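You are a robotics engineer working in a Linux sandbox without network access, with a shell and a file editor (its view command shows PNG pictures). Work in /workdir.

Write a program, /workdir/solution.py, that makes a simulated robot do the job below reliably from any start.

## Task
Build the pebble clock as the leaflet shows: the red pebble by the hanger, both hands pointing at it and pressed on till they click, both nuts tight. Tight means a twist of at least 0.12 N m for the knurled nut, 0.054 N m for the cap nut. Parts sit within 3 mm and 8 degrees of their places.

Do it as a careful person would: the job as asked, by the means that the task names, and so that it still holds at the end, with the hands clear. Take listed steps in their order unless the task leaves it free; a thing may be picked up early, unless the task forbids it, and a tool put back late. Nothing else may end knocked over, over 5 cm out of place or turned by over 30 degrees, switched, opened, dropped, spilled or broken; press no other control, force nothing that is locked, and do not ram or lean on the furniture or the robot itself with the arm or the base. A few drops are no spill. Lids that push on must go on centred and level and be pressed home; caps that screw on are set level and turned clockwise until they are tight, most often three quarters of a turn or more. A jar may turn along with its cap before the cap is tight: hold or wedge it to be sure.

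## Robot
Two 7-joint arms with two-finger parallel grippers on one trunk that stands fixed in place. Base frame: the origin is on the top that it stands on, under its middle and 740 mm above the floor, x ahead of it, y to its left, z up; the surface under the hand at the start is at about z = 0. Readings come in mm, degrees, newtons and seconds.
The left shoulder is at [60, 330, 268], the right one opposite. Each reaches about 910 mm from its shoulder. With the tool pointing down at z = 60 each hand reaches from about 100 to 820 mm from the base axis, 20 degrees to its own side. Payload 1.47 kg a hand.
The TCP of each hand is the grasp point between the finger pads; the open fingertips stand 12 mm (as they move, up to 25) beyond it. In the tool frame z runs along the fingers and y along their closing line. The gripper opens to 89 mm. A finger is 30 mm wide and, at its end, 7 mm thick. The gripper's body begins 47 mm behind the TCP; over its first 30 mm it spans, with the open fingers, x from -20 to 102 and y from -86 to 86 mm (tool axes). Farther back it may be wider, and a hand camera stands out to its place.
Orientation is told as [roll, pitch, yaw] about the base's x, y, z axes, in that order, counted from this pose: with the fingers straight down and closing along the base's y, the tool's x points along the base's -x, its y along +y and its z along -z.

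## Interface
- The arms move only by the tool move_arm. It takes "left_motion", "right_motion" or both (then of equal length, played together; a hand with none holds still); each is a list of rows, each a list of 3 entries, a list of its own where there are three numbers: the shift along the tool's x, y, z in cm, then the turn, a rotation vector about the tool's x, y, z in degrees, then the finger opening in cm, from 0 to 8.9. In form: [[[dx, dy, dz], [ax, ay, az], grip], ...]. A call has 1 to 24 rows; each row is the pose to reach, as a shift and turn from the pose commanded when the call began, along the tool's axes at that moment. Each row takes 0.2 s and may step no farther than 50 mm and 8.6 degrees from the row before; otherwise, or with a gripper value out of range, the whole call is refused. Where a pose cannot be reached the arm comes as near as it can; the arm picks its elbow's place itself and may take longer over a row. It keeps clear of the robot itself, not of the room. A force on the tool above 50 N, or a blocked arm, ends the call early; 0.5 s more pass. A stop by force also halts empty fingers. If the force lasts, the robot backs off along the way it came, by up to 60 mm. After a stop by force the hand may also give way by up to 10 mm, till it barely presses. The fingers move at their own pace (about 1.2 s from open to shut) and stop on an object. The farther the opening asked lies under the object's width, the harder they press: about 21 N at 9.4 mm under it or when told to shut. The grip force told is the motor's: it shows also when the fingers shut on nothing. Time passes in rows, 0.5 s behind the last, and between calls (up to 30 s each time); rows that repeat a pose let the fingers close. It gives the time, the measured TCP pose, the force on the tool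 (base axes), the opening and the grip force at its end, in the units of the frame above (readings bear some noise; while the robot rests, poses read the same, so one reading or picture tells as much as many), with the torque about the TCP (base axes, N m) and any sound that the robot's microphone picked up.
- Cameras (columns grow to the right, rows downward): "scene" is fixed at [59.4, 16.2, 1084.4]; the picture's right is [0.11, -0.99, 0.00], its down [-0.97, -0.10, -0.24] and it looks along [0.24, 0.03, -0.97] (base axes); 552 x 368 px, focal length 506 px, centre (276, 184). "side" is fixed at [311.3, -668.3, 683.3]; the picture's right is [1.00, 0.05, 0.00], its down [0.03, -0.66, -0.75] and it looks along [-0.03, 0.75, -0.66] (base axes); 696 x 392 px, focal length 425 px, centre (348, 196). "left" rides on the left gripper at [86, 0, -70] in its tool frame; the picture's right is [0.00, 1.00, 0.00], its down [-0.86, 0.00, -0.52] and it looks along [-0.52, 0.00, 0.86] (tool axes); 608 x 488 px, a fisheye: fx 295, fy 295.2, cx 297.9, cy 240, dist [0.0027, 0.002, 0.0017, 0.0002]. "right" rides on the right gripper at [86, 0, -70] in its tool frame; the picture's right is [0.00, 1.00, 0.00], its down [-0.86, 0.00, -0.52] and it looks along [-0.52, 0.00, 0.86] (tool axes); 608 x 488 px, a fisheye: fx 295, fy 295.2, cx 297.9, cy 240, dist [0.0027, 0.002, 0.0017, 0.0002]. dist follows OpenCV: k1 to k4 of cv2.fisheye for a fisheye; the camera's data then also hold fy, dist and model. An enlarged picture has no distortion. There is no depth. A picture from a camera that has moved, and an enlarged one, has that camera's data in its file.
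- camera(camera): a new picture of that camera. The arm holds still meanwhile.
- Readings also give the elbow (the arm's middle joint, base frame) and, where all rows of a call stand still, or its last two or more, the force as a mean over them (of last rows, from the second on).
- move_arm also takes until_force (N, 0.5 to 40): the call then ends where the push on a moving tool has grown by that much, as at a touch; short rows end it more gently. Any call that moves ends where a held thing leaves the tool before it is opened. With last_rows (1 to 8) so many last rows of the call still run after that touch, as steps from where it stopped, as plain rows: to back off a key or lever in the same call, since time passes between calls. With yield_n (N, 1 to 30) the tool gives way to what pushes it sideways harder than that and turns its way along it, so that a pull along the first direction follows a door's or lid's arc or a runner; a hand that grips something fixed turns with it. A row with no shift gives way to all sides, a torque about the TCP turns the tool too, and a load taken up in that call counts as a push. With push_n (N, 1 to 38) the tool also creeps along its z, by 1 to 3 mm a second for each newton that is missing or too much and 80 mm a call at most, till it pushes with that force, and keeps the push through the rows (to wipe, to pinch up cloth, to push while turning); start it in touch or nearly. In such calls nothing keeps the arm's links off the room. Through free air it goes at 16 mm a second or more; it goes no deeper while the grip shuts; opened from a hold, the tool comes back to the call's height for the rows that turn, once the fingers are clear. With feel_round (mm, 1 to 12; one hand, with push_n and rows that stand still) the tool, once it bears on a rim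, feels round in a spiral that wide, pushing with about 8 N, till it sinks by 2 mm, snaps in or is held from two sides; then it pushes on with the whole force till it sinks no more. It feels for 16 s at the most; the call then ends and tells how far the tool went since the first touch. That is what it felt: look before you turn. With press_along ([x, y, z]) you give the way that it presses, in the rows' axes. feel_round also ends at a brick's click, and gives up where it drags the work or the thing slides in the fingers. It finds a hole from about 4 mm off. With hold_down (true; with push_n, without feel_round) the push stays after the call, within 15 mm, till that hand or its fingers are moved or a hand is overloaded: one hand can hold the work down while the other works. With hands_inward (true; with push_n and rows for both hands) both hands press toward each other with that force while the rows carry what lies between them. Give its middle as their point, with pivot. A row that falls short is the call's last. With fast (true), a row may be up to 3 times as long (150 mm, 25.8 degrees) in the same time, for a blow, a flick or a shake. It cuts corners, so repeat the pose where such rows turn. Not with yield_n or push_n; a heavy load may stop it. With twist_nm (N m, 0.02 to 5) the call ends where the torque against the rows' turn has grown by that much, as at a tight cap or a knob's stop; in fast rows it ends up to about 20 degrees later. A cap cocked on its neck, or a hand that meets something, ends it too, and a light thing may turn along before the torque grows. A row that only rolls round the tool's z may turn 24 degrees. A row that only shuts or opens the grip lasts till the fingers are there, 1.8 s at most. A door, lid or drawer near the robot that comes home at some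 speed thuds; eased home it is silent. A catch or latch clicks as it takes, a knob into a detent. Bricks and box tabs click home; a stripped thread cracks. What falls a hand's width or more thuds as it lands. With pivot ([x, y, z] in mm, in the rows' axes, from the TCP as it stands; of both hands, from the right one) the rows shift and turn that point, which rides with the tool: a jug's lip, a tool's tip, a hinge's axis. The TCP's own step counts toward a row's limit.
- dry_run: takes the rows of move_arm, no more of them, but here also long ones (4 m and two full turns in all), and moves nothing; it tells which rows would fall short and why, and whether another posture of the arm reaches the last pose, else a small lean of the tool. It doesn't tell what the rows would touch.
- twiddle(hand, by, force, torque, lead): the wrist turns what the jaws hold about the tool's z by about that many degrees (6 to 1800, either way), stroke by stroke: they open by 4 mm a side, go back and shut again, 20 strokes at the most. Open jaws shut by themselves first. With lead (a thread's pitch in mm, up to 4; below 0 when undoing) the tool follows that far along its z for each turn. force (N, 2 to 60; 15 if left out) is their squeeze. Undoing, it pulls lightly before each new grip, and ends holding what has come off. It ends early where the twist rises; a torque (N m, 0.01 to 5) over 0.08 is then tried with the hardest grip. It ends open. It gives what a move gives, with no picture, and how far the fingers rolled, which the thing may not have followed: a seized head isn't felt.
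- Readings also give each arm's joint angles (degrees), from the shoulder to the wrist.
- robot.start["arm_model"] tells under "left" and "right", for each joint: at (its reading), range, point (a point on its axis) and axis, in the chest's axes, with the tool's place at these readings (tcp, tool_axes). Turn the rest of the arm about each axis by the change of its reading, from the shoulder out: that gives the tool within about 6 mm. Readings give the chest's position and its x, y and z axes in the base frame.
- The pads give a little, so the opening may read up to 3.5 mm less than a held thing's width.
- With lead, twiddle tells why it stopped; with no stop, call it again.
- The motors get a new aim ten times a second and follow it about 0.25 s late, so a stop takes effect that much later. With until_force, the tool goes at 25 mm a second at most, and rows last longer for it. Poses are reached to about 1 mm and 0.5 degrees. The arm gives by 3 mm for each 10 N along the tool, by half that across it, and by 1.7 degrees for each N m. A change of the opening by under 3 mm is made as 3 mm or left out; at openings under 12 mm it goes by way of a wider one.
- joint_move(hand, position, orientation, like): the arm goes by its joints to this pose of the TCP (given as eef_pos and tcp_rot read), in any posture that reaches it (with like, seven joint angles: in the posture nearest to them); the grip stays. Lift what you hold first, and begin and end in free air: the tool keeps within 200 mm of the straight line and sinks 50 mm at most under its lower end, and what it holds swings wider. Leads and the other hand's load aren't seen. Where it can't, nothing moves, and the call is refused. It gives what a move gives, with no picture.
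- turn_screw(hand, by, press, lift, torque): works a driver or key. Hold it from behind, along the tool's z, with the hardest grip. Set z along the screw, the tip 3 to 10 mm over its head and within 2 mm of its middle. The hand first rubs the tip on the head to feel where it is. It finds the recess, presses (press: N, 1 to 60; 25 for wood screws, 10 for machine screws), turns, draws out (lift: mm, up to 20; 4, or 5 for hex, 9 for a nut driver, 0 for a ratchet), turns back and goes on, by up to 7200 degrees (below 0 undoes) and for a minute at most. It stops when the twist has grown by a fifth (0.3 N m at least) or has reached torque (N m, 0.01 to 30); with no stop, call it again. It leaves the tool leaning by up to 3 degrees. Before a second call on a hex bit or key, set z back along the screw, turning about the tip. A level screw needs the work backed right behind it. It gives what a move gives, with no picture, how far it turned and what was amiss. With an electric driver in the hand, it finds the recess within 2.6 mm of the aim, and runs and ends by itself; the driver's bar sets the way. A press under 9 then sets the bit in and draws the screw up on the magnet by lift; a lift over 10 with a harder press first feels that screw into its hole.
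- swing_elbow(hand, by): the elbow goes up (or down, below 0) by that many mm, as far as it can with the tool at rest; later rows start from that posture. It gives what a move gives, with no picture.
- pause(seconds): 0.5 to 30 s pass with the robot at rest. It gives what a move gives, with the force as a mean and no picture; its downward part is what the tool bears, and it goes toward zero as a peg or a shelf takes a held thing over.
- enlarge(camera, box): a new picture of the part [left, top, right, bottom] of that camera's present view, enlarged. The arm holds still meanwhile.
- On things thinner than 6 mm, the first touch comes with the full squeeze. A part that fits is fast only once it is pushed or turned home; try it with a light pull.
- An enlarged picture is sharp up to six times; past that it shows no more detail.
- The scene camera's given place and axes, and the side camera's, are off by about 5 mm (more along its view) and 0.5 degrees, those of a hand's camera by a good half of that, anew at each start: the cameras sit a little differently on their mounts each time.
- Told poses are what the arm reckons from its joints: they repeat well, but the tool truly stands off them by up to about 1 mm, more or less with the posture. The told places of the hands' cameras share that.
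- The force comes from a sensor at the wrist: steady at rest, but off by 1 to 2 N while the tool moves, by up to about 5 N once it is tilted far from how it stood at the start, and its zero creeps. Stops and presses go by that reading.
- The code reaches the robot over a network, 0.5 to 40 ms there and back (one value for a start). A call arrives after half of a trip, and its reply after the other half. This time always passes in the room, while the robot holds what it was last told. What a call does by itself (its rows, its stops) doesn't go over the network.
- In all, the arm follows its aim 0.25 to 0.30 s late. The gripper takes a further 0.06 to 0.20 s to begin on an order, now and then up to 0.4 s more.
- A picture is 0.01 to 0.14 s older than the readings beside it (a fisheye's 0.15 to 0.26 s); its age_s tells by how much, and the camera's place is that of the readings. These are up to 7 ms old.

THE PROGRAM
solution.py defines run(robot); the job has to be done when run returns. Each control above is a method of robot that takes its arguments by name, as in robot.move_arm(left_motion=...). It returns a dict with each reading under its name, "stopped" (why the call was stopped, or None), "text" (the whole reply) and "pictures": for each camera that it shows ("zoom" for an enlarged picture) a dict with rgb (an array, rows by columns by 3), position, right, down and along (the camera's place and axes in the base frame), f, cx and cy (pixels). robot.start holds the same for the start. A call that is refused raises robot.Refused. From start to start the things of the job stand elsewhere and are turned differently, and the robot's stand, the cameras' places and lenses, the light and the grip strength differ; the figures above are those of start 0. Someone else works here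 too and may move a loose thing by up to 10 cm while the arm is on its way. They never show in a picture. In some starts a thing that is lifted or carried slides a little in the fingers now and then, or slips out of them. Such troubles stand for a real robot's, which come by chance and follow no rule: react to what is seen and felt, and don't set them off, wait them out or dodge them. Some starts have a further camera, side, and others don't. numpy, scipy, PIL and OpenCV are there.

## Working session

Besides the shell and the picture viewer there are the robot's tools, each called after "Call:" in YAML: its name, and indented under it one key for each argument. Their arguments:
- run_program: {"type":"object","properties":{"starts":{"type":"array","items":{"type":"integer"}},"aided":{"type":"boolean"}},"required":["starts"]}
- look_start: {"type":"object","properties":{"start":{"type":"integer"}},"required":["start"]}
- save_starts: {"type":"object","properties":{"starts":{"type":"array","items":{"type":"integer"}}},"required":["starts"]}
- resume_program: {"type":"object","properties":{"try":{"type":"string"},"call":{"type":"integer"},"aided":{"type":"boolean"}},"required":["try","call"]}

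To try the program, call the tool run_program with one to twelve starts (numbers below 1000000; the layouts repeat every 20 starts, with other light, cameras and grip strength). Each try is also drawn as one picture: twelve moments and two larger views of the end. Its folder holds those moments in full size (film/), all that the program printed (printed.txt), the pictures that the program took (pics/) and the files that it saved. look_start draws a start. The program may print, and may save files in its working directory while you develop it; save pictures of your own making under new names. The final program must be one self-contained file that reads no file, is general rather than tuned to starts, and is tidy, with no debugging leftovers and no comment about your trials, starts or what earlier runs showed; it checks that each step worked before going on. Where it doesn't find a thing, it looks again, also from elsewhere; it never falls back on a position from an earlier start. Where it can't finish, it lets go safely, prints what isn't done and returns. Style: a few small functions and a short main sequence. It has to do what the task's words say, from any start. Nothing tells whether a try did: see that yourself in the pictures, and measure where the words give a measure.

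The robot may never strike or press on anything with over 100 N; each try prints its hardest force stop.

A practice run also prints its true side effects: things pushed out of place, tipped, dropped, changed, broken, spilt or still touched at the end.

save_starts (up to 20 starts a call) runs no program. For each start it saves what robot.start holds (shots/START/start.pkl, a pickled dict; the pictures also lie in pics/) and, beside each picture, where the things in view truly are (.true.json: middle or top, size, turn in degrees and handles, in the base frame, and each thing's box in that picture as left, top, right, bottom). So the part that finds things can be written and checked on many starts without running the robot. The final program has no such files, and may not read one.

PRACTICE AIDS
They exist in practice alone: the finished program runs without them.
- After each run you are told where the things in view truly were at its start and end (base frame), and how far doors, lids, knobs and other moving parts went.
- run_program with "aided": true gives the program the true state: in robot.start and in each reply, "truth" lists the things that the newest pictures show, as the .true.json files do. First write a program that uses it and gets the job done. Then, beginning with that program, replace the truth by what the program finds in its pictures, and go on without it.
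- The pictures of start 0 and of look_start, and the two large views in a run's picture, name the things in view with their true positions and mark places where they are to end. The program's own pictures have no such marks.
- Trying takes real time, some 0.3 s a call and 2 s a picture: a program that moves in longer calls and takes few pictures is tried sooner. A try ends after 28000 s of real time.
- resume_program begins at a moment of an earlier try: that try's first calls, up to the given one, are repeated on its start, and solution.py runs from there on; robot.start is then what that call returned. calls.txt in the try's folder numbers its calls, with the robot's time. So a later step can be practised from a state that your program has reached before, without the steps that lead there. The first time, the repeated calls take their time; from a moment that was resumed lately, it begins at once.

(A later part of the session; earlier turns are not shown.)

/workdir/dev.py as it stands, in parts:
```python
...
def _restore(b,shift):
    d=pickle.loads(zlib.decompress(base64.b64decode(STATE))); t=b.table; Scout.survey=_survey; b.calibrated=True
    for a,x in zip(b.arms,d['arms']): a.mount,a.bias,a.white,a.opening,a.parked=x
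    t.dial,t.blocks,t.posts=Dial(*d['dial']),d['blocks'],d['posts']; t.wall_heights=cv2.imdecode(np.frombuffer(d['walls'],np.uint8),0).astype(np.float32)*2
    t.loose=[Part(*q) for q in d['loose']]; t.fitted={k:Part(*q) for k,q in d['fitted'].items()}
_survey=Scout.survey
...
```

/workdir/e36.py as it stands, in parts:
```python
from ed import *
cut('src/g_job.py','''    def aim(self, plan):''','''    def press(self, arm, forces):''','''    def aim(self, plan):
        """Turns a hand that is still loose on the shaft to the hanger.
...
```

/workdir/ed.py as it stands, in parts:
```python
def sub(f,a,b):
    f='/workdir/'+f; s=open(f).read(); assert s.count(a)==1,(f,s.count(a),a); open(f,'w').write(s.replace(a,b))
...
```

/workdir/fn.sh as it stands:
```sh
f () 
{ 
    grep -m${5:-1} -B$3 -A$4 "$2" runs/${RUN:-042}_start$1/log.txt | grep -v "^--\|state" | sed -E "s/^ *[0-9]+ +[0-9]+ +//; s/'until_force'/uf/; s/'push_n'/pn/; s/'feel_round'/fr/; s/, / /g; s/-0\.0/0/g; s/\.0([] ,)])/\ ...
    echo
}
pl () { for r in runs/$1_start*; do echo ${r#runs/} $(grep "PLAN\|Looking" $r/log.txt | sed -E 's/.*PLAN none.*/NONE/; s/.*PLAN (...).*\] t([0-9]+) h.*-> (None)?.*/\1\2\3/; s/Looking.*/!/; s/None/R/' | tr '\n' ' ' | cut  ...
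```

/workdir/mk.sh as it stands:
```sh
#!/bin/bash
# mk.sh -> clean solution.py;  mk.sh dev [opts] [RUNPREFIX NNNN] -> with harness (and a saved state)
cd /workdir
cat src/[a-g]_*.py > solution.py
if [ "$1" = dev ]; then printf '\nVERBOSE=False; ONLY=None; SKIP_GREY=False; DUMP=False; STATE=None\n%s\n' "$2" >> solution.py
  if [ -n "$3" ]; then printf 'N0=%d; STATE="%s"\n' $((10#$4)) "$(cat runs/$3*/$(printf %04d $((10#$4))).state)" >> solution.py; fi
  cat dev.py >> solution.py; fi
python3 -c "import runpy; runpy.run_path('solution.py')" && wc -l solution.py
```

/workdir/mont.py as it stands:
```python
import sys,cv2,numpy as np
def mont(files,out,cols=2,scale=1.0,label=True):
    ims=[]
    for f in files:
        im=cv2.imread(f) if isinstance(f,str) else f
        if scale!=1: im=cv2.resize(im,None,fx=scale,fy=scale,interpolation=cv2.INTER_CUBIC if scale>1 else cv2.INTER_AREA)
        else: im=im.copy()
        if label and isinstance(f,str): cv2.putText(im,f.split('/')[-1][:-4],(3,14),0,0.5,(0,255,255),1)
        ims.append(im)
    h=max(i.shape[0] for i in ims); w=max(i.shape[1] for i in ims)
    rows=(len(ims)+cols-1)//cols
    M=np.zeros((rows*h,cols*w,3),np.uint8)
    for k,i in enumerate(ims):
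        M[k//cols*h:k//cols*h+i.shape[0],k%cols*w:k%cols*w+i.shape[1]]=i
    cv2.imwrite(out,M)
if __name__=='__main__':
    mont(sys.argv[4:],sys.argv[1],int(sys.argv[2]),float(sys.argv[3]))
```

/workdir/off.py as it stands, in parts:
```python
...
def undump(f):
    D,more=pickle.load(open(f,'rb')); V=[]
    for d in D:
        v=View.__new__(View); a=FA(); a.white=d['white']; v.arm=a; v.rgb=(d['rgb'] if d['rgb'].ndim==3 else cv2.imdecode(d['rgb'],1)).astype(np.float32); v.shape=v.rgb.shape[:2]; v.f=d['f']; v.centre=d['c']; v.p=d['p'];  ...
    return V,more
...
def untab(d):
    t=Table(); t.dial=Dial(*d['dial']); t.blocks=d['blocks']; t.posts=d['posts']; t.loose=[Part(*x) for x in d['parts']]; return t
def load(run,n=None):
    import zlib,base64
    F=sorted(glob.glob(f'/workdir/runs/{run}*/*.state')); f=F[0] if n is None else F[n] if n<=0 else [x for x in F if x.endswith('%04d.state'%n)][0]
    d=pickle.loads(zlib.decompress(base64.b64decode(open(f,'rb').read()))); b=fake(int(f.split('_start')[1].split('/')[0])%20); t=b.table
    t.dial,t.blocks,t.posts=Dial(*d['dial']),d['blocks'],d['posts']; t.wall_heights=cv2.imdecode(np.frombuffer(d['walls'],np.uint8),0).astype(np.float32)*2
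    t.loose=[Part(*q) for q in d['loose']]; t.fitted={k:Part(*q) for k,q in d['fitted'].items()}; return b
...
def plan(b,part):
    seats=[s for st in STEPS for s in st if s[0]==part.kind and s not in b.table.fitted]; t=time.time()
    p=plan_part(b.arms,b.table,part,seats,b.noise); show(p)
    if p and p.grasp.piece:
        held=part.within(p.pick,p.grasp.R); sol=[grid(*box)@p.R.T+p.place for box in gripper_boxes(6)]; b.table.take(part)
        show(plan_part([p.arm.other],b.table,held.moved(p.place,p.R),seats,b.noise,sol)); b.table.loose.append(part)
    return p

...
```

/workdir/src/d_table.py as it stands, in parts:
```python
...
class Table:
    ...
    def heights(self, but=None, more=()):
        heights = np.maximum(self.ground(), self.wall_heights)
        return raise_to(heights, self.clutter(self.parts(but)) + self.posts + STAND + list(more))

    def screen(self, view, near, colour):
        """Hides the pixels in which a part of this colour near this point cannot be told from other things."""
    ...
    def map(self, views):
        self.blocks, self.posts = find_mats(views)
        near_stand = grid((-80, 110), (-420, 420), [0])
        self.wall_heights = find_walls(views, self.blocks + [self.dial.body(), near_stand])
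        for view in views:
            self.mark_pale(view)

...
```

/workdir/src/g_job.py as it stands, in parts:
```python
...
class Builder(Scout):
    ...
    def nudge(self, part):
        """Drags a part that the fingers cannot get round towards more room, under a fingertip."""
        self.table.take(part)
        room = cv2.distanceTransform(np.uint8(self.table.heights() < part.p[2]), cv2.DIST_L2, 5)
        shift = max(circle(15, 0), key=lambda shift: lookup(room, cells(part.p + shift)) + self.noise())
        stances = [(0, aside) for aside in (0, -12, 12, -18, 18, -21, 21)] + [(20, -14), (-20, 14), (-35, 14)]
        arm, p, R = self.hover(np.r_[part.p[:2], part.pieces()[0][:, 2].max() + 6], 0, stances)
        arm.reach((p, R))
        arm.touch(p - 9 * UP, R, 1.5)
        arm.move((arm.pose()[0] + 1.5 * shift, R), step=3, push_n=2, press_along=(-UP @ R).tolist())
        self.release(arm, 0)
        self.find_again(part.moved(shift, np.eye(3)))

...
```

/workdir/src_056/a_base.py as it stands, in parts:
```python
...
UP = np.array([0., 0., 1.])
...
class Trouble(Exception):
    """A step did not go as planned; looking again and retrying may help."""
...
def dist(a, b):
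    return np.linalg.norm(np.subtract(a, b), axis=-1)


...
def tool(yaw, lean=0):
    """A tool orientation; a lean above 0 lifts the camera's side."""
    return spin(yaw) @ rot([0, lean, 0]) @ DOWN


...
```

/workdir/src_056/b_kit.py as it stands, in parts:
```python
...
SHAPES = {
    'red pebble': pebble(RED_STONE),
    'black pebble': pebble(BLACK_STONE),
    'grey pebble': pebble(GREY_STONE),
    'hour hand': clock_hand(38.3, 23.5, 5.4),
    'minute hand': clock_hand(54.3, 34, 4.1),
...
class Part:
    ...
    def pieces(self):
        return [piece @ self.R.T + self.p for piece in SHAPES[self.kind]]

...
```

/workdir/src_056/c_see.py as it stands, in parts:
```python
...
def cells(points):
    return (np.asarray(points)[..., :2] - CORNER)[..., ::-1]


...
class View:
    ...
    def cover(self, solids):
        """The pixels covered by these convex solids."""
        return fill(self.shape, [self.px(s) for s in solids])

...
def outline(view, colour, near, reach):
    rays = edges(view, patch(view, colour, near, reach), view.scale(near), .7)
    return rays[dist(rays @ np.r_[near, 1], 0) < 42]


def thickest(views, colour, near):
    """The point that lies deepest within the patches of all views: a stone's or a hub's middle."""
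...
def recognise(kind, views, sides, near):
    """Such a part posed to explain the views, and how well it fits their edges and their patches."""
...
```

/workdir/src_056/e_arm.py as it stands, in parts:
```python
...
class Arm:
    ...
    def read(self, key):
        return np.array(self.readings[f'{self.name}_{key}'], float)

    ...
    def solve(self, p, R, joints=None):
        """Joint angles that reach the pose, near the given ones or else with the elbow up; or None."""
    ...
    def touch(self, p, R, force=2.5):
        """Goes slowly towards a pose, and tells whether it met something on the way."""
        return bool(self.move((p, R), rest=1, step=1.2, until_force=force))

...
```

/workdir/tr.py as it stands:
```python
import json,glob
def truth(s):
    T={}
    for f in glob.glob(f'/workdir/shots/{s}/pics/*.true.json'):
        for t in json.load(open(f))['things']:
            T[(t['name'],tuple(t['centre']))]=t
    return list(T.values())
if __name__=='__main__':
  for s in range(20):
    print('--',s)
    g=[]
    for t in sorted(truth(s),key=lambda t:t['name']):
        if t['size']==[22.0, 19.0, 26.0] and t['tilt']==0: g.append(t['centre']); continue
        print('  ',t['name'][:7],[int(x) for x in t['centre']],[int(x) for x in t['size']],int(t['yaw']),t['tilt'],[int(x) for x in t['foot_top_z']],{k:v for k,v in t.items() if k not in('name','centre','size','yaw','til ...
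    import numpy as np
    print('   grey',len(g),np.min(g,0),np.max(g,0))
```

```bash
cd /workdir && python3 - <<'E'
s=open('dev.py').read(); s=s.replace("t.loose=[Part(*q) for q in d['loose']];","t.loose=[Part(*q) for q in d['loose'] if q[0]!=globals().get('FORGET')];"); open('dev.py','w').write(s)
E
./mk.sh dev "ONLY=lambda s:'pebble' not in s[0]; SKIP_GREY=True; STOP=9; FORGET='cap nut'" 058_start67 0470
```

```text
1836 solution.py
```

Call:
resume_program:
  try: "058_start67"
  call: 470
  aided: true

```text
start 67: the program ran to its end; ended at 1402 s after 222 calls; force stops 0; side effects: none; picture: runs/059_start67/film.png
truly, at the start (base frame, mm): clock dial middle [281.0, -6.0, 33.0], turned -10.0 degrees; pegged pebble middle [287.0, -149.0, 11.0], turned 21.0 degrees; pegged pebble middle [214.0, 316.0, 23.0], turned 85.0 degrees; pegged pebble middle [214.0, 260.0, 23.0], turned -155.0 degrees; pegged pebble middle [300.0, -310.0, 24.0], turned 14.0 degrees; pegged pebble middle [214.0, 204.0, 23.0], turned 43.0 degrees; pegged pebble middle [270.0, 316.0, 23.0], turned -129.0 degrees; pegged pebble middle [413.0, -211.0, 14.0], turned 98.0 degrees; pegged pebble middle [270.0, 260.0, 23.0], turned -136.0 degrees; pegged pebble middle [270.0, 204.0, 23.0], turned 129.0 degrees; pegged pebble middle [411.0, -320.0, 14.0], turned -143.0 degrees; pegged pebble middle [326.0, 316.0, 23.0], turned 177.0 degrees; pegged pebble middle [326.0, 260.0, 23.0], turned -177.0 degrees; knurled nut middle [240.0, -258.0, 18.0], turned 90.0 degrees; hour hand middle [169.0, -208.0, 13.0], turned -65.0 degrees; minute hand middle [62.0, -188.0, 5.0], turned -48.0 degrees
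truly, at the end (base frame, mm): clock dial middle [280.0, -6.0, 33.0], turned -10.0 degrees; pegged pebble middle [293.0, -161.0, 12.0], turned -8.0 degrees; pegged pebble middle [214.0, 316.0, 23.0], turned 85.0 degrees; pegged pebble middle [214.0, 260.0, 23.0], turned -155.0 degrees; pegged pebble middle [300.0, -310.0, 24.0], turned 14.0 degrees; pegged pebble middle [214.0, 204.0, 23.0], turned 43.0 degrees; pegged pebble middle [270.0, 316.0, 23.0], turned -129.0 degrees; pegged pebble middle [413.0, -211.0, 14.0], turned 98.0 degrees; pegged pebble middle [270.0, 260.0, 23.0], turned -136.0 degrees; pegged pebble middle [270.0, 204.0, 23.0], turned 129.0 degrees; pegged pebble middle [411.0, -320.0, 14.0], turned -143.0 degrees; pegged pebble middle [326.0, 316.0, 23.0], turned 177.0 degrees; pegged pebble middle [326.0, 260.0, 23.0], turned -177.0 degrees; knurled nut middle [278.0, -20.0, 38.0], turned 100.0 degrees; hour hand middle [280.0, -5.0, 48.0], turned -9.0 degrees; minute hand middle [282.0, 3.0, 57.0], turned -10.0 degrees
the cap nut was not found x1
Not done: red pebble, grey pebble, grey pebble, black pebble, grey pebble, grey pebble, black pebble, grey peb x1
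 909  1402 end
```

```bash
cd /workdir && . ./fn.sh; export RUN=059 W=190; f 67 'PLAN\|locate brass\|Looking\|FITTED\|gauge' 0 0 40
```

```text
Looking again: the cap nut was not found
locate brass [225 -250 17] 3 r [('knu' 0.45 0.3) ('cap' 0.61 0.61)] -> cap nu [224.4 -250.2 15.3] t180 h-46 | true none 12s
PLAN cap nu [224.4 -250.2 15.3] t180 h-46 r yaw -207 lean -28 roll 0 off 7 depth 2 w 13.8 hold 1.7 -> None [526 -420 31] yaw -237 tip 30 t122 short 5.7 cost [inf 197.8] 4.2s
locate brass [535 -434 16] 3 r [('knu' 0 0.36) ('cap' 0.69 0.7)] -> cap nu [530.7 -429.7 7.3] t88 h-62 | true none 11s
PLAN cap nu [530.7 -429.7 7.3] t88 h-62 r yaw -242 lean 0 roll -0 off -10.7 depth 4.3 w 13.8 hold 4.2 -> None [532 -340 29] yaw -107 tip 54 t34 short 0.3 cost [inf 43.6] 2.4s
locate brass [535 -330 8] 3 r [('knu' 0 0.36) ('cap' 0.73 0.76)] -> cap nu [533.9 -335 4.5] t0 h-39 | true none 12s
PLAN cap nu [533.9 -335 4.5] t0 h-39 r yaw -87 lean 0 roll 0 off 0 depth 1.2 w 13.8 hold 1.4 -> [0 0] [279 -20 90] yaw -87 tip 0 t0 short 0 cost [28.8] 3.8s
gauge [0 -0.1 -0.2]
FITTED cap nu [277.3 -20.1 66.7] t0 h-2 4
```

```bash
cd /workdir && . ./fn.sh; export RUN=058 W=190; f 78 'PLAN none' 1 5; cat > t62.py <<'E'
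from off import *
ims=[]
F=sorted(glob.glob('runs/058_start78/*.state'))
for f in F[1:3]:
    b=load('058_start78',int(f[-10:-6])); t=b.table
    q=[q for q in t.loose if q.kind=='hour hand'][0]
    H=t.heights()
    im=cv2.applyColorMap(np.uint8(np.clip(H,0,120)*2),cv2.COLORMAP_JET)
    c=np.int32(cells(q.p)); ims.append(cv2.resize(im[c[1]-200:c[1]+200,c[0]-220:c[0]+220],None,fx=1.2,fy=1.2,interpolation=0))
    for a in b.arms: a.readings[a.name+'_joint angles']=a.solve(np.array([260,560*a.side,300.]),tool(-135+45*a.side))
    plan(b,q)
mont(ims,'/tmp/m.png',2,1)
E
python3 t62.py
```

```text
PLAN none hour h [304.2 130.9 9.6] t75 h-176 [inf inf]
Looking again: a part is out of reach
strays 36 loose 6 fitted 1
locate dark [376 169 9] 5 l [('bla' 0 0.1) ('gre' 0 0.1) ('hou' 0 0.35)] -> None  23s
locate dark [158 -165 9] 3 r [('bla' 0 0.15) ('gre' 0 0.16) ('hou' 0.83 0.77)] -> hour h [149.1 -174.6 4.5] t0 h38 | true d[0.3 1.8 -0.5] t0 y-52 21s

  none [inf, inf]
   hour h [ 149. -175.    5.] t0 r yaw -165 lean -28 off 12.5 dep 2.0 hold 2.0 seat [302.  16.  73.] t0 [55.7] 
```

View /tmp/m.png

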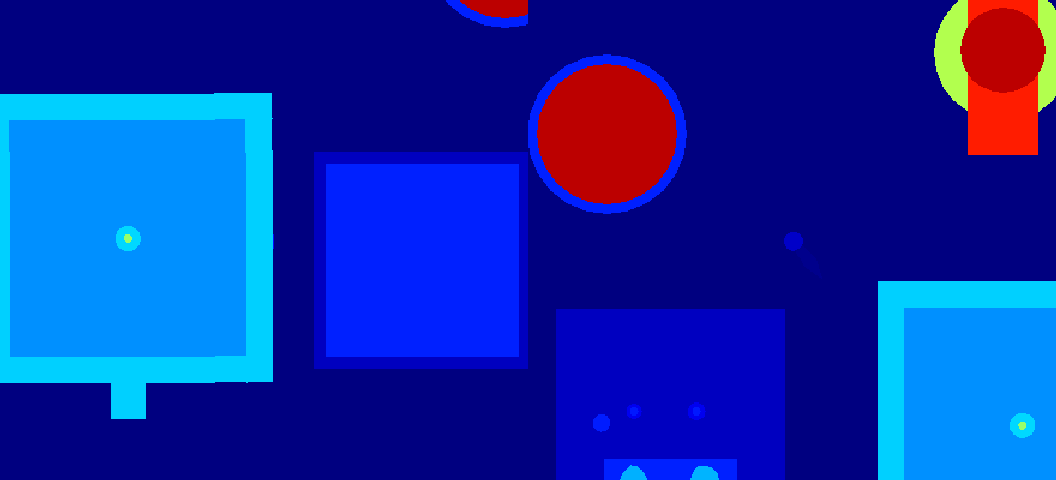

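```bash
cd /workdir && . ./fn.sh; export RUN=058 W=190; f 78 'locate dark' 0 0 12; ls runs/058_start78/*_loc.jpg | head -14 | tr '\n' ' '; grep -c "true none" runs/05[0-9]_start*/log.txt | tr '\n' ' ' >/dev/null; echo; grep -h "locate \(dark\|red\).*true none" runs/04[4-9]_start*/log.txt runs/05[0-9]_start*/log.txt | cut -c12-200
```

```text
locate dark [242 92 43] 2 l [] -> None  7s
locate dark [309 124 9] 5 l [('bla' 0.66 0.17) ('gre' 0.74 0.18) ('hou' 0.77 0.42)] -> hour h [304.2 130.9 9.6] t75 h-176 | true none 27s
locate dark [347 98 43] 2 l [] -> None  10s
locate dark [360 -80 43] 4 r [] -> None  18s
locate dark [440 -190 9] 3 r [('bla' 0.84 0.44) ('gre' 0.67 0.28) ('hou' 0.55 0.29)] -> black  [440.7 -188.2 19.2] t0 h98 | true d[-0.3 1.8 0.2] t0 y98 21s
locate dark [351 -307 29] 3 r [('bla' 0.81 0.8) ('gre' 0.62 0.42) ('hou' 0 0.39)] -> black  [350.2 -308.5 29] t0 h12 | true d[0.2 1.5 0.1] t0 y14 17s
locate dark [158 -166 9] 5 r [('bla' 0 0.13) ('gre' 0 0.15) ('hou' 0.8 0.74)] -> None  70s
locate dark [464 -295 9] 3 r [('bla' 0.85 0.53) ('gre' 0.55 0.28) ('hou' 0.5 0.31)] -> black  [463.2 -297.4 19.2] t0 h-172 | true d[-0.8 1.6 0.3] t0 y-172 15s
locate dark [376 169 9] 5 l [('bla' 0 0.1) ('gre' 0 0.1) ('hou' 0 0.35)] -> None  23s
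locate dark [158 -165 9] 3 r [('bla' 0 0.15) ('gre' 0 0.16) ('hou' 0.83 0.77)] -> hour h [149.1 -174.6 4.5] t0 h38 | true d[0.3 1.8 -0.5] t0 y-52 21s
locate dark [290 169 9] 4 l [] -> None  20s
locate dark [265 111 43] 5 l [('bla' 0 0.36) ('gre' 0 0.37) ('hou' 0 0.64)] -> None  20s

runs/058_start78/0092_loc.jpg runs/058_start78/0107_loc.jpg runs/058_start78/0113_loc.jpg runs/058_start78/0127_loc.jpg runs/058_start78/0137_loc.jpg runs/058_start78/0146_loc.jpg runs/058_start78/0155_loc.jpg runs/058_start78/0164_loc.jpg runs/058_start78/0173_loc.jpg runs/058_start78/0189_loc.jpg runs/058_start78/0198_loc.jpg runs/058_start78/0207_loc.jpg runs/058_start78/0300_loc.jpg runs/058_start78/0311_loc.jpg 
locate dark [530.0, -136.0, 9.0] 4 r [('bla', 0.54, 0.1), ('gre', 0.63, 0.09), ('hou', 0.0, 0.24)] -> grey p [537.5, -123.3, 21.5] t164 h19 | true none 47s
locate dark [234.0, 143.0, 43.0] 4 l [('bla', 0.6, 0.22), ('gre', 0.56, 0.22), ('hou', 0.63, 0.54)] -> hour h [200.1, 146.4, 37.0] t129 h-8 | true none 19s
locate dark [287.0, 138.0, 43.0] 4 l [('bla', 0.59, 0.22), ('gre', 0.69, 0.23), ('hou', 0.0, 0.51)] -> grey p [265.0, 142.6, 28.5] t114 h88 | true none 26s
locate dark [524.0, -130.0, 9.0] 3 r [('bla', 0.6, 0.14), ('gre', 0.55, 0.14), ('hou', 0.64, 0.33)] -> hour h [502.4, -115.7, 7.4] t86 h-14 | true none 30s
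locate dark [309.0, 124.0, 9.0] 5 l [('bla', 0.66, 0.17), ('gre', 0.74, 0.18), ('hou', 0.77, 0.42)] -> hour h [304.2, 130.9, 9.6] t75 h-176 | true none 27s
```

```bash
cd /workdir && python3 - <<'E'
import cv2
a=cv2.imread('/workdir/runs/058_start78/0107_loc.jpg'); print(a.shape); cv2.imwrite('/tmp/m.png',cv2.resize(a,None,fx=.5,fy=.5,interpolation=cv2.INTER_AREA))
E
grep -l "locate \(dark\|red\).*true none" runs/04[4-9]_start*/log.txt runs/05[0-9]_start*/log.txt
grep -h "locate .*true d" runs/04[4-9]_start*/log.txt runs/05[0-9]_start*/log.txt | python3 -c "
import sys,re,collections
D=collections.defaultdict(list)
for l in sys.stdin:
    m=re.search(r'\[(\(.*\))\] -> (\w+)',l)
    if not m: continue
    S=eval('['+m[1]+']'); k=m[2][:3]
    s=[x for x in S if x[0]==k]
    if s: D[k].append(s[-1][1:])
import numpy as np
for k,v in D.items():
    v=np.array(v); print(k,len(v),'score',np.percentile(v[:,0],[0,1,5,50]).round(2),'like',np.percentile(v[:,1],[0,1,5,50]).round(2))
"
```

```text
(608, 3040, 3)
runs/046_start70/log.txt
runs/051_start110/log.txt
runs/055_start99/log.txt
runs/058_start78/log.txt
gre 294 score [0.55 0.63 0.7  0.76] like [0.22 0.44 0.56 0.77]
bla 262 score [0.72 0.79 0.81 0.86] like [0.22 0.24 0.37 0.81]
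red 97 score [0.7  0.72 0.75 0.88] like [0.55 0.55 0.59 0.87]
knu 163 score [0.59 0.64 0.7  0.79] like [0.51 0.57 0.62 0.71]
hou 159 score [0.65 0.68 0.7  0.8 ] like [0.27 0.28 0.33 0.68]
min 91 score [0.67 0.7  0.72 0.79] like [0.64 0.64 0.67 0.75]
cap 1 score [0.72 0.72 0.72 0.72] like [0.69 0.69 0.69 0.69]
```

View /tmp/m.png

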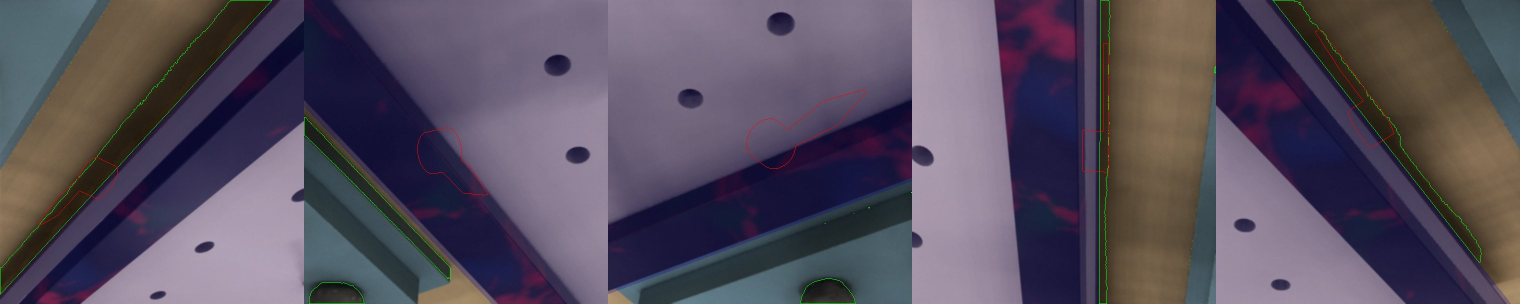

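```bash
cd /workdir && cat > t65.py <<'E'
from off import *
import re,os
from multiprocessing import Pool
jobs=[]
for log in sorted(glob.glob('runs/04[6-9]_start*/log.txt')+glob.glob('runs/05[0-9]_start*/log.txt')):
    L=[l for l in open(log) if ' locate ' in l]; J=sorted(glob.glob(log[:-7]+'*_loc.jpg'))
    if len(L)!=len(J): continue
    for l,j in zip(L,J):
        m=re.search(r"\] (\d) [lr] .*-> (\w+)",l)
        if m and m[2]!='None' and os.path.exists(j[:-3]+'pk') and (int(m[1])>3 or 'true none' in l and 'brass' not in l): jobs.append((j[:-3]+'pk',m[2][:3],'true none' in l and 'brass' not in l))
def one(job):
    f,k,ghost=job; V,more=undump(f); t=untab(more['table']); t.loose=t.loose[:-1] if True else 0
    colour,near=more['colour'],more['near']; t.wall_heights[:]=0
    t.loose=[q for q in untab(more['table']).loose if not(q.kind[:3]==k and dist(q.p,near)<45 and q is not None)]
    V=[t.screen(v,near,colour) for v in V]; sides=[outline(v,colour,near,14) for v in V]
    try: part,s,l=recognise([x for x in SHAPES if x[:3]==k][0],V,sides,thickest(V,colour,near))
    except Exception as e: return f,k,ghost,0,0,[0,0]
    return f[5:],k,ghost,round(s,2),round(l,2),sorted([round(1-v.hidden[v.cover(part.pieces())].mean(),2) for v in V])[::-1]
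print(len(jobs))
with Pool(2) as P: R=P.map(one,jobs[-90:]+[j for j in jobs[:-90] if j[2]])
for r in sorted(R,key=lambda r:r[5][1])[:14]+[r for r in R if r[2]]: print(*r[:5],np.array(r[5]))
E
time python3 t65.py
```

```text
24
051_start110/0384_loc.pk gre True 0.61 0.22 [0.65 0.64 0.5  0.18]
058_start78/0107_loc.pk hou True 0.73 0.4 [0.77 0.68 0.56 0.   0.  ]
051_start110/0098_loc.pk hou True 0.0 0.52 [0.82 0.77 0.74 0.65]
051_start110/0610_loc.pk gre False 0.58 0.26 [0.81 0.8  0.55 0.16]
056_start68/0218_loc.pk knu False 0.75 0.69 [1.   0.99 0.89 0.  ]
056_start68/0527_loc.pk knu False 0.74 0.72 [1.   0.99 0.9  0.  ]
046_start65/0242_loc.pk bla False 0.81 0.18 [1. 1. 1. 1.]
046_start70/0194_loc.pk gre True 0.53 0.14 [1. 1. 1. 1.]
051_start142/0102_loc.pk hou False 0.72 0.32 [1.   1.   1.   0.97]
051_start62/0102_loc.pk hou False 0.72 0.33 [1. 1. 1. 1.]
051_start82/0125_loc.pk hou False 0.71 0.33 [1. 1. 1. 1.]
053_start82/0123_loc.pk hou False 0.71 0.34 [1. 1. 1. 1.]
055_start65/0168_loc.pk bla False 0.82 0.18 [1. 1. 1. 1.]
055_start99/0169_loc.pk hou True 0.66 0.27 [1. 1. 1.]
046_start70/0194_loc.pk gre True 0.53 0.14 [1. 1. 1. 1.]
051_start110/0098_loc.pk hou True 0.0 0.52 [0.82 0.77 0.74 0.65]
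051_start110/0384_loc.pk gre True 0.61 0.22 [0.65 0.64 0.5  0.18]
055_start99/0169_loc.pk hou True 0.66 0.27 [1. 1. 1.]
058_start78/0107_loc.pk hou True 0.73 0.4 [0.77 0.68 0.56 0.   0.  ]<string>:414: RuntimeWarning: Mean of empty slice.
numpy/_core/_methods.py:136: RuntimeWarning: invalid value encountered in divide
  ret = um.true_divide(

real	0m23.426s
user	0m40.312s
sys	0m3.088s
```

```bash
cd /workdir && python3 - <<'E'
from ed import *
sub('src/g_job.py','''        arm.touch(p - 9 * UP, R, 1.5)
''','''        if not arm.touch(p - 9 * UP, R, 1.5):
            raise Trouble(f'the {part.kind} is not under the fingertip')
''')
E
cp -r src src_059; ./mk.sh dev "DROP=('red pebble','black pebble','grey pebble','minute hand','cap nut')"
```

```text
1836 solution.py
```

Call:
run_program:
  starts: [80,81,83,84,85,86,87,88]
  aided: true

```text
start 80: the program ran to its end; ended at 2351 s after 1267 calls; force stops 0; side effects: none; picture: runs/060_start80/film.png
truly, at the start (base frame, mm): clock dial middle [315.0, 71.0, 33.0], turned -95.0 degrees; pegged pebble middle [360.0, -212.0, 24.0], turned -168.0 degrees; pegged pebble middle [264.0, 366.0, 23.0], turned 85.0 degrees; pegged pebble middle [264.0, 310.0, 23.0], turned -155.0 degrees; pegged pebble middle [300.0, -285.0, 17.0], turned 76.0 degrees; pegged pebble middle [264.0, 254.0, 23.0], turned 43.0 degrees; pegged pebble middle [320.0, 366.0, 23.0], turned -129.0 degrees; pegged pebble middle [402.0, -136.0, 14.0], turned -154.0 degrees; pegged pebble middle [320.0, 310.0, 23.0], turned -136.0 degrees; pegged pebble middle [320.0, 254.0, 23.0], turned 129.0 degrees; pegged pebble middle [399.0, -284.0, 24.0], turned -113.0 degrees; pegged pebble middle [376.0, 366.0, 23.0],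 turned 177.0 degrees; pegged pebble middle [376.0, 310.0, 23.0], turned -177.0 degrees; knurled nut middle [300.0, -203.0, 18.0], turned 74.0 degrees; hour hand middle [229.0, -96.0, 5.0], turned -125.0 degrees; minute hand middle [214.0, -297.0, 15.0], turned -55.0 degrees
truly, at the end (base frame, mm): clock dial middle [315.0, 69.0, 33.0], turned -95.0 degrees; pegged pebble middle [368.0, 64.0, 38.0], turned -135.0 degrees; pegged pebble middle [339.0, 126.0, 37.0], turned -145.0 degrees; pegged pebble middle [271.0, 132.0, 37.0], turned -155.0 degrees; pegged pebble middle [307.0, 139.0, 38.0], turned -81.0 degrees; pegged pebble middle [262.0, 14.0, 37.0], turned 148.0 degrees; pegged pebble middle [240.0, 41.0, 37.0], turned -106.0 degrees; pegged pebble middle [234.0, 76.0, 38.0], turned -155.0 degrees; pegged pebble middle [362.0, 100.0, 37.0], turned -132.0 degrees; pegged pebble middle [331.0, 9.0, 37.0], turned 163.0 degrees; pegged pebble middle [296.0, 3.0, 38.0], turned -83.0 degrees; pegged pebble middle [357.0, 32.0, 37.0], turned -163.0 degrees; pegged pebble middle [245.0, 109.0, 37.0], turned -177.0 degrees; knurled nut middle [301.0, 70.0, 38.0], turned 79.0 degrees; hour hand middle [316.0, 69.0, 48.0], turned -94.0 degrees; minute hand middle [324.0, 68.0, 57.0], turned -94.0 degrees
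dropped on purpose x5
The clock is built. x1
2038  2350 end

start 81: the program ran to its end; ended at 2224 s after 1210 calls; force stops 0; side effects: none; picture: runs/060_start81/film.png
truly, at the start (base frame, mm): clock dial middle [228.0, 94.0, 33.0], turned 70.0 degrees; pegged pebble middle [311.0, -72.0, 14.0], turned -39.0 degrees; pegged pebble middle [214.0, 416.0, 23.0], turned 85.0 degrees; pegged pebble middle [214.0, 360.0, 23.0], turned -155.0 degrees; pegged pebble middle [299.0, -210.0, 24.0], turned 14.0 degrees; pegged pebble middle [214.0, 304.0, 23.0], turned 43.0 degrees; pegged pebble middle [270.0, 416.0, 23.0], turned -129.0 degrees; pegged pebble middle [393.0, -159.0, 14.0], turned 136.0 degrees; pegged pebble middle [270.0, 360.0, 23.0], turned -136.0 degrees; pegged pebble middle [270.0, 304.0, 23.0], turned 129.0 degrees; pegged pebble middle [405.0, -235.0, 14.0], turned 7.0 degrees; pegged pebble middle [326.0, 416.0, 23.0], turned 177.0 degrees; pegged pebble middle [326.0, 360.0, 23.0], turned -177.0 degrees; knurled nut middle [240.0, -158.0, 18.0], turned 90.0 degrees; hour hand middle [228.0, -106.0, 13.0], turned -26.0 degrees; minute hand middle [228.0, -322.0, 5.0], turned 127.0 degrees
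truly, at the end (base frame, mm): clock dial middle [227.0, 94.0, 33.0], turned 70.0 degrees; pegged pebble middle [177.0, 113.0, 38.0], turned 114.0 degrees; pegged pebble middle [189.0, 46.0, 37.0], turned 41.0 degrees; pegged pebble middle [308.0, 102.0, 37.0], turned 144.0 degrees; pegged pebble middle [217.0, 26.0, 38.0], turned 14.0 degrees; pegged pebble middle [174.0, 77.0, 37.0], turned 41.0 degrees; pegged pebble middle [253.0, 22.0, 37.0], turned 126.0 degrees; pegged pebble middle [264.0, 153.0, 38.0], turned 145.0 degrees; pegged pebble middle [283.0, 37.0, 37.0], turned -111.0 degrees; pegged pebble middle [229.0, 157.0, 37.0], turned 149.0 degrees; pegged pebble middle [304.0, 67.0, 38.0], turned -7.0 degrees; pegged pebble middle [293.0, 133.0, 37.0], turned 174.0 degrees; pegged pebble middle [198.0, 142.0, 37.0], turned -170.0 degrees; knurled nut middle [241.0, 89.0, 38.0], turned 92.0 degrees; hour hand middle [226.0, 95.0, 48.0], turned 70.0 degrees; minute hand middle [219.0, 98.0, 57.0], turned 67.0 degrees
dropped on purpose x5
the hanger is not in view x1
The clock is built. x1
2042  2224 end

start 83: the program ran to its end; ended at 1562 s after 843 calls; force stops 0; side effects: none; picture: runs/060_start83/film.png
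truly, at the start (base frame, mm): clock dial middle [341.0, 68.0, 33.0], turned -95.0 degrees; pegged pebble middle [341.0, -222.0, 24.0], turned -157.0 degrees; pegged pebble middle [264.0, 366.0, 23.0], turned 85.0 degrees; pegged pebble middle [264.0, 310.0, 23.0], turned -155.0 degrees; pegged pebble middle [336.0, -282.0, 24.0], turned 10.0 degrees; pegged pebble middle [264.0, 254.0, 23.0], turned 43.0 degrees; pegged pebble middle [320.0, 366.0, 23.0], turned -129.0 degrees; pegged pebble middle [418.0, -111.0, 14.0], turned 42.0 degrees; pegged pebble middle [320.0, 310.0, 23.0], turned -136.0 degrees; pegged pebble middle [320.0, 254.0, 23.0], turned 129.0 degrees; pegged pebble middle [481.0, -230.0, 14.0], turned 42.0 degrees; pegged pebble middle [376.0, 366.0, 23.0], turned 177.0 degrees; pegged pebble middle [376.0, 310.0, 23.0], turned -177.0 degrees; knurled nut middle [281.0, -226.0, 18.0], turned 86.0 degrees; hour hand middle [227.0, -155.0, 13.0], turned -60.0 degrees; minute hand middle [244.0, -332.0, 13.0], turned -96.0 degrees
truly, at the end (base frame, mm): clock dial middle [341.0, 69.0, 33.0], turned -94.0 degrees; pegged pebble middle [394.0, 64.0, 38.0], turned -117.0 degrees; pegged pebble middle [264.0, 366.0, 23.0], turned 85.0 degrees; pegged pebble middle [265.0, 311.0, 23.0], turned -158.0 degrees; pegged pebble middle [259.0, 75.0, 38.0], turned 9.0 degrees; pegged pebble middle [160.0, 297.0, 10.0], turned -70.0 degrees; pegged pebble middle [320.0, 366.0, 23.0], turned -129.0 degrees; pegged pebble middle [321.0, 1.0, 38.0], turned 75.0 degrees; pegged pebble middle [320.0, 310.0, 23.0], turned -136.0 degrees; pegged pebble middle [320.0, 254.0, 23.0], turned 129.0 degrees; pegged pebble middle [332.0, 137.0, 38.0], turned 114.0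 degrees; pegged pebble middle [376.0, 366.0, 23.0], turned 177.0 degrees; pegged pebble middle [376.0, 310.0, 23.0], turned -177.0 degrees; knurled nut middle [327.0, 70.0, 38.0], turned 87.0 degrees; hour hand middle [227.0, -155.0, 13.0], turned -60.0 degrees; minute hand middle [244.0, -332.0, 13.0], turned -96.0 degrees
dropped on purpose x3
the part slipped out of the fingers x1
the fingers met something beside the grey pebble x3
the left arm did not get where it should x2
it found no way there; nothing moved x1
Not done: grey pebble, grey pebble, grey pebble, grey pebble, grey pebble, grey pebble, grey pebble, grey pebb x1
1475  1561 end

start 84: the program ran to its end; ended at 5774 s after 3261 calls; force stops 0; side effects: none; picture: runs/060_start84/film.png
truly, at the start (base frame, mm): clock dial middle [306.0, 75.0, 33.0], turned -90.0 degrees; pegged pebble middle [350.0, -200.0, 24.0], turned -152.0 degrees; pegged pebble middle [265.0, 365.0, 23.0], turned 84.0 degrees; pegged pebble middle [263.0, 309.0, 23.0], turned -157.0 degrees; pegged pebble middle [350.0, -260.0, 24.0], turned 14.0 degrees; pegged pebble middle [262.0, 253.0, 23.0], turned 41.0 degrees; pegged pebble middle [320.0, 363.0, 23.0], turned -131.0 degrees; pegged pebble middle [425.0, -61.0, 10.0], turned -48.0 degrees; pegged pebble middle [319.0, 307.0, 23.0], turned -138.0 degrees; pegged pebble middle [318.0, 251.0, 23.0], turned 127.0 degrees; pegged pebble middle [476.0, -228.0, 14.0], turned -66.0 degrees; pegged pebble middle [377.0, 362.0, 23.0], turned 175.0 degrees; pegged pebble middle [375.0, 306.0, 23.0], turned -179.0 degrees; knurled nut middle [290.0, -208.0, 18.0], turned 90.0 degrees; hour hand middle [300.0, -94.0, 5.0], turned 85.0 degrees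; minute hand middle [205.0, -355.0, 5.0], turned 95.0 degrees
truly, at the end (base frame, mm): clock dial middle [306.0, 75.0, 33.0], turned -90.0 degrees; pegged pebble middle [360.0, 75.0, 38.0], turned 31.0 degrees; pegged pebble middle [265.0, 365.0, 23.0], turned 84.0 degrees; pegged pebble middle [263.0, 309.0, 23.0], turned -157.0 degrees; pegged pebble middle [224.0, 75.0, 38.0], turned 15.0 degrees; pegged pebble middle [262.0, 253.0, 23.0], turned 41.0 degrees; pegged pebble middle [320.0, 363.0, 23.0], turned -131.0 degrees; pegged pebble middle [293.0, 7.0, 38.0], turned 157.0 degrees; pegged pebble middle [319.0, 307.0, 23.0], turned -138.0 degrees; pegged pebble middle [318.0, 251.0, 23.0], turned 127.0 degrees; pegged pebble middle [550.0, -360.0, 14.0], turned -82.0 degrees; pegged pebble middle [377.0, 362.0, 23.0], turned 175.0 degrees; pegged pebble middle [375.0, 306.0, 23.0], turned -179.0 degrees; knurled nut middle [292.0, 74.0, 38.0], turned 84.0 degrees; hour hand middle [300.0, -94.0, 5.0], turned 85.0 degrees; minute hand middle [205.0, -355.0, 5.0], turned 95.0 degrees
dropped on purpose x2
a part is out of reach x2
the grey pebble is not in the fingers x1
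the black pebble is not where it was let go x1
the black pebble is not in the fingers x3
something lies on the seat of the black pebble x2
it found no way there; nothing moved x1
the black pebble is not under the fingertip x1
Not done: grey pebble, grey pebble, grey pebble, grey pebble, black pebble, grey pebble, grey pebble, black pe x1
4538  5773 end

start 85: the program ran to its end; ended at 2214 s after 1197 calls; force stops 0; side effects: none; picture: runs/060_start85/film.png
truly, at the start (base frame, mm): clock dial middle [326.0, 55.0, 33.0], turned -85.0 degrees; pegged pebble middle [349.0, -200.0, 24.0], turned -152.0 degrees; pegged pebble middle [264.0, 366.0, 23.0], turned 85.0 degrees; pegged pebble middle [264.0, 310.0, 23.0], turned -155.0 degrees; pegged pebble middle [349.0, -260.0, 24.0], turned 14.0 degrees; pegged pebble middle [264.0, 254.0, 23.0], turned 43.0 degrees; pegged pebble middle [320.0, 366.0, 23.0], turned -129.0 degrees; pegged pebble middle [444.0, -192.0, 14.0], turned -139.0 degrees; pegged pebble middle [320.0, 310.0, 23.0], turned -136.0 degrees; pegged pebble middle [320.0, 254.0, 23.0], turned 129.0 degrees; pegged pebble middle [496.0, -234.0, 14.0], turned -3.0 degrees; pegged pebble middle [376.0, 366.0, 23.0], turned 177.0 degrees; pegged pebble middle [376.0, 310.0, 23.0], turned -177.0 degrees; knurled nut middle [290.0, -208.0, 18.0], turned 90.0 degrees; hour hand middle [215.0, -104.0, 5.0], turned -80.0 degrees; minute hand middle [230.0, -367.0, 5.0], turned 173.0 degrees
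truly, at the end (base frame, mm): clock dial middle [325.0, 55.0, 33.0], turned -85.0 degrees; pegged pebble middle [379.0, 60.0, 38.0], turned 56.0 degrees; pegged pebble middle [373.0, 25.0, 37.0], turned 97.0 degrees; pegged pebble middle [273.0, 110.0, 37.0], turned -142.0 degrees; pegged pebble middle [243.0, 48.0, 38.0], turned -1.0 degrees; pegged pebble middle [256.0, 15.0, 37.0], turned 61.0 degrees; pegged pebble middle [250.0, 83.0, 37.0], turned -158.0 degrees; pegged pebble middle [317.0, -14.0, 38.0], turned 168.0 degrees; pegged pebble middle [350.0, -2.0, 37.0], turned 166.0 degrees; pegged pebble middle [368.0, 94.0, 37.0], turned 102.0 degrees; pegged pebble middle [306.0, 121.0, 38.0], turned 154.0 degrees; pegged pebble middle [340.0, 115.0, 37.0], turned 118.0 degrees; pegged pebble middle [282.0, -8.0, 37.0], turned 108.0 degrees; knurled nut middle [311.0, 54.0, 38.0], turned 88.0 degrees; hour hand middle [326.0, 55.0, 48.0], turned -86.0 degrees; minute hand middle [334.0, 56.0, 57.0], turned -86.0 degrees
dropped on purpose x5
The clock is built. x1
1931  2214 end

start 86: the program ran to its end; ended at 2377 s after 1289 calls; force stops 0; side effects: none; picture: runs/060_start86/film.png
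truly, at the start (base frame, mm): clock dial middle [332.0, 36.0, 33.0], turned -100.0 degrees; pegged pebble middle [342.0, -208.0, 24.0], turned -141.0 degrees; pegged pebble middle [264.0, 366.0, 23.0], turned 85.0 degrees; pegged pebble middle [264.0, 310.0, 23.0], turned -155.0 degrees; pegged pebble middle [354.0, -266.0, 24.0], turned 26.0 degrees; pegged pebble middle [264.0, 254.0, 23.0], turned 43.0 degrees; pegged pebble middle [320.0, 366.0, 23.0], turned -129.0 degrees; pegged pebble middle [404.0, -138.0, 22.0], turned -125.0 degrees; pegged pebble middle [320.0, 310.0, 23.0], turned -136.0 degrees; pegged pebble middle [320.0, 254.0, 23.0], turned 129.0 degrees; pegged pebble middle [409.0, -255.0, 24.0], turned -86.0 degrees; pegged pebble middle [376.0, 366.0, 23.0], turned 177.0 degrees; pegged pebble middle [376.0, 310.0, 23.0], turned -177.0 degrees; knurled nut middle [285.0, -228.0, 18.0], turned 102.0 degrees; hour hand middle [103.0, -77.0, 5.0], turned 23.0 degrees; minute hand middle [202.0, -336.0, 9.0], turned 70.0 degrees
truly, at the end (base frame, mm): clock dial middle [331.0, 35.0, 33.0], turned -100.0 degrees; pegged pebble middle [384.0, 26.0, 38.0], turned 35.0 degrees; pegged pebble middle [380.0, 60.0, 37.0], turned 54.0 degrees; pegged pebble middle [274.0, -15.0, 37.0], turned -160.0 degrees; pegged pebble middle [249.0, 48.0, 38.0], turned 25.0 degrees; pegged pebble middle [264.0, 80.0, 37.0], turned 35.0 degrees; pegged pebble middle [360.0, 90.0, 37.0], turned -114.0 degrees; pegged pebble middle [306.0, -30.0, 38.0], turned 150.0 degrees; pegged pebble middle [253.0, 14.0, 37.0], turned -112.0 degrees; pegged pebble middle [369.0, -6.0, 37.0], turned 160.0 degrees; pegged pebble middle [328.0, 105.0, 38.0], turned -87.0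 degrees; pegged pebble middle [340.0, -26.0, 37.0], turned 169.0 degrees; pegged pebble middle [294.0, 102.0, 37.0], turned 155.0 degrees; knurled nut middle [317.0, 37.0, 38.0], turned 101.0 degrees; hour hand middle [332.0, 35.0, 48.0], turned -100.0 degrees; minute hand middle [340.0, 34.0, 57.0], turned -99.0 degrees
dropped on purpose x5
the minute hand is not where it was let go x1
The clock is built. x1
2174  2377 end

start 87: the program ran to its end; ended at 2493 s after 1348 calls; force stops 1, the hardest at 56 N; side effects: none; picture: runs/060_start87/film.png
truly, at the start (base frame, mm): clock dial middle [281.0, -6.0, 33.0], turned -10.0 degrees; pegged pebble middle [287.0, -149.0, 11.0], turned 21.0 degrees; pegged pebble middle [214.0, 316.0, 23.0], turned 85.0 degrees; pegged pebble middle [214.0, 260.0, 23.0], turned -155.0 degrees; pegged pebble middle [300.0, -310.0, 24.0], turned 14.0 degrees; pegged pebble middle [214.0, 204.0, 23.0], turned 43.0 degrees; pegged pebble middle [270.0, 316.0, 23.0], turned -129.0 degrees; pegged pebble middle [413.0, -211.0, 14.0], turned 98.0 degrees; pegged pebble middle [270.0, 260.0, 23.0], turned -136.0 degrees; pegged pebble middle [270.0, 204.0, 23.0], turned 129.0 degrees; pegged pebble middle [411.0, -320.0, 14.0], turned -143.0 degrees; pegged pebble middle [326.0, 316.0, 23.0], turned 177.0 degrees; pegged pebble middle [326.0, 260.0, 23.0], turned -177.0 degrees; knurled nut middle [240.0, -258.0, 18.0], turned 90.0 degrees; hour hand middle [169.0, -208.0, 13.0], turned -65.0 degrees; minute hand middle [62.0, -188.0, 5.0], turned -48.0 degrees
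truly, at the end (base frame, mm): clock dial middle [281.0, -7.0, 33.0], turned -9.0 degrees; pegged pebble middle [290.0, 46.0, 38.0], turned -160.0 degrees; pegged pebble middle [227.0, 21.0, 37.0], turned -3.0 degrees; pegged pebble middle [303.0, -86.0, 37.0], turned 145.0 degrees; pegged pebble middle [345.0, -33.0, 38.0], turned -15.0 degrees; pegged pebble middle [255.0, 42.0, 37.0], turned 130.0 degrees; pegged pebble middle [331.0, -65.0, 37.0], turned -129.0 degrees; pegged pebble middle [267.0, -90.0, 38.0], turned 114.0 degrees; pegged pebble middle [342.0, 3.0, 37.0], turned -134.0 degrees; pegged pebble middle [235.0, -74.0, 37.0], turned 130.0 degrees; pegged pebble middle [212.0, -9.0, 38.0], turned -112.0 degrees; pegged pebble middle [215.0, -45.0, 37.0], turned -153.0 degrees; pegged pebble middle [322.0, 32.0, 37.0], turned -164.0 degrees; knurled nut middle [279.0, -22.0, 38.0], turned 77.0 degrees; hour hand middle [281.0, -6.0, 48.0], turned -8.0 degrees; minute hand middle [283.0, 1.0, 57.0], turned -9.0 degrees
dropped on purpose x5
the black pebble is not in the fingers x1
The clock is built. x1
2182  2493 end

start 88: the program ran to its end; ended at 2468 s after 1313 calls; force stops 0; side effects: none; picture: runs/060_start88/film.png
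truly, at the start (base frame, mm): clock dial middle [336.0, 56.0, 33.0], turned -91.0 degrees; pegged pebble middle [334.0, -202.0, 24.0], turned -157.0 degrees; pegged pebble middle [264.0, 366.0, 23.0], turned 85.0 degrees; pegged pebble middle [264.0, 310.0, 23.0], turned -155.0 degrees; pegged pebble middle [329.0, -262.0, 24.0], turned 9.0 degrees; pegged pebble middle [264.0, 254.0, 23.0], turned 43.0 degrees; pegged pebble middle [320.0, 366.0, 23.0], turned -129.0 degrees; pegged pebble middle [474.0, -202.0, 14.0], turned 71.0 degrees; pegged pebble middle [320.0, 310.0, 23.0], turned -136.0 degrees; pegged pebble middle [320.0, 254.0, 23.0], turned 129.0 degrees; pegged pebble middle [504.0, -254.0, 14.0], turned -173.0 degrees; pegged pebble middle [376.0, 366.0, 23.0], turned 177.0 degrees; pegged pebble middle [376.0, 310.0, 23.0], turned -177.0 degrees; knurled nut middle [274.0, -205.0, 18.0], turned 85.0 degrees; hour hand middle [254.0, -121.0, 9.0], turned 42.0 degrees; minute hand middle [191.0, -333.0, 9.0], turned 135.0 degrees
truly, at the end (base frame, mm): clock dial middle [334.0, 54.0, 33.0], turned -91.0 degrees; pegged pebble middle [388.0, 53.0, 38.0], turned 26.0 degrees; pegged pebble middle [380.0, 87.0, 37.0], turned 55.0 degrees; pegged pebble middle [285.0, -4.0, 37.0], turned -173.0 degrees; pegged pebble middle [321.0, 122.0, 38.0], turned -162.0 degrees; pegged pebble middle [261.0, 89.0, 37.0], turned 46.0 degrees; pegged pebble middle [260.0, 21.0, 37.0], turned -113.0 degrees; pegged pebble middle [251.0, 55.0, 38.0], turned 26.0 degrees; pegged pebble middle [355.0, 112.0, 37.0], turned -136.0 degrees; pegged pebble middle [378.0, 19.0, 37.0], turned 132.0 degrees; pegged pebble middle [319.0, -14.0, 38.0], turned -174.0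 degrees; pegged pebble middle [286.0, 114.0, 37.0], turned 174.0 degrees; pegged pebble middle [353.0, -6.0, 37.0], turned 153.0 degrees; knurled nut middle [319.0, 54.0, 38.0], turned 76.0 degrees; hour hand middle [334.0, 54.0, 48.0], turned -91.0 degrees; minute hand middle [342.0, 54.0, 57.0], turned -90.0 degrees
dropped on purpose x5
the part slipped out of the fingers x1
The clock is built. x1
2138  2467 end
```

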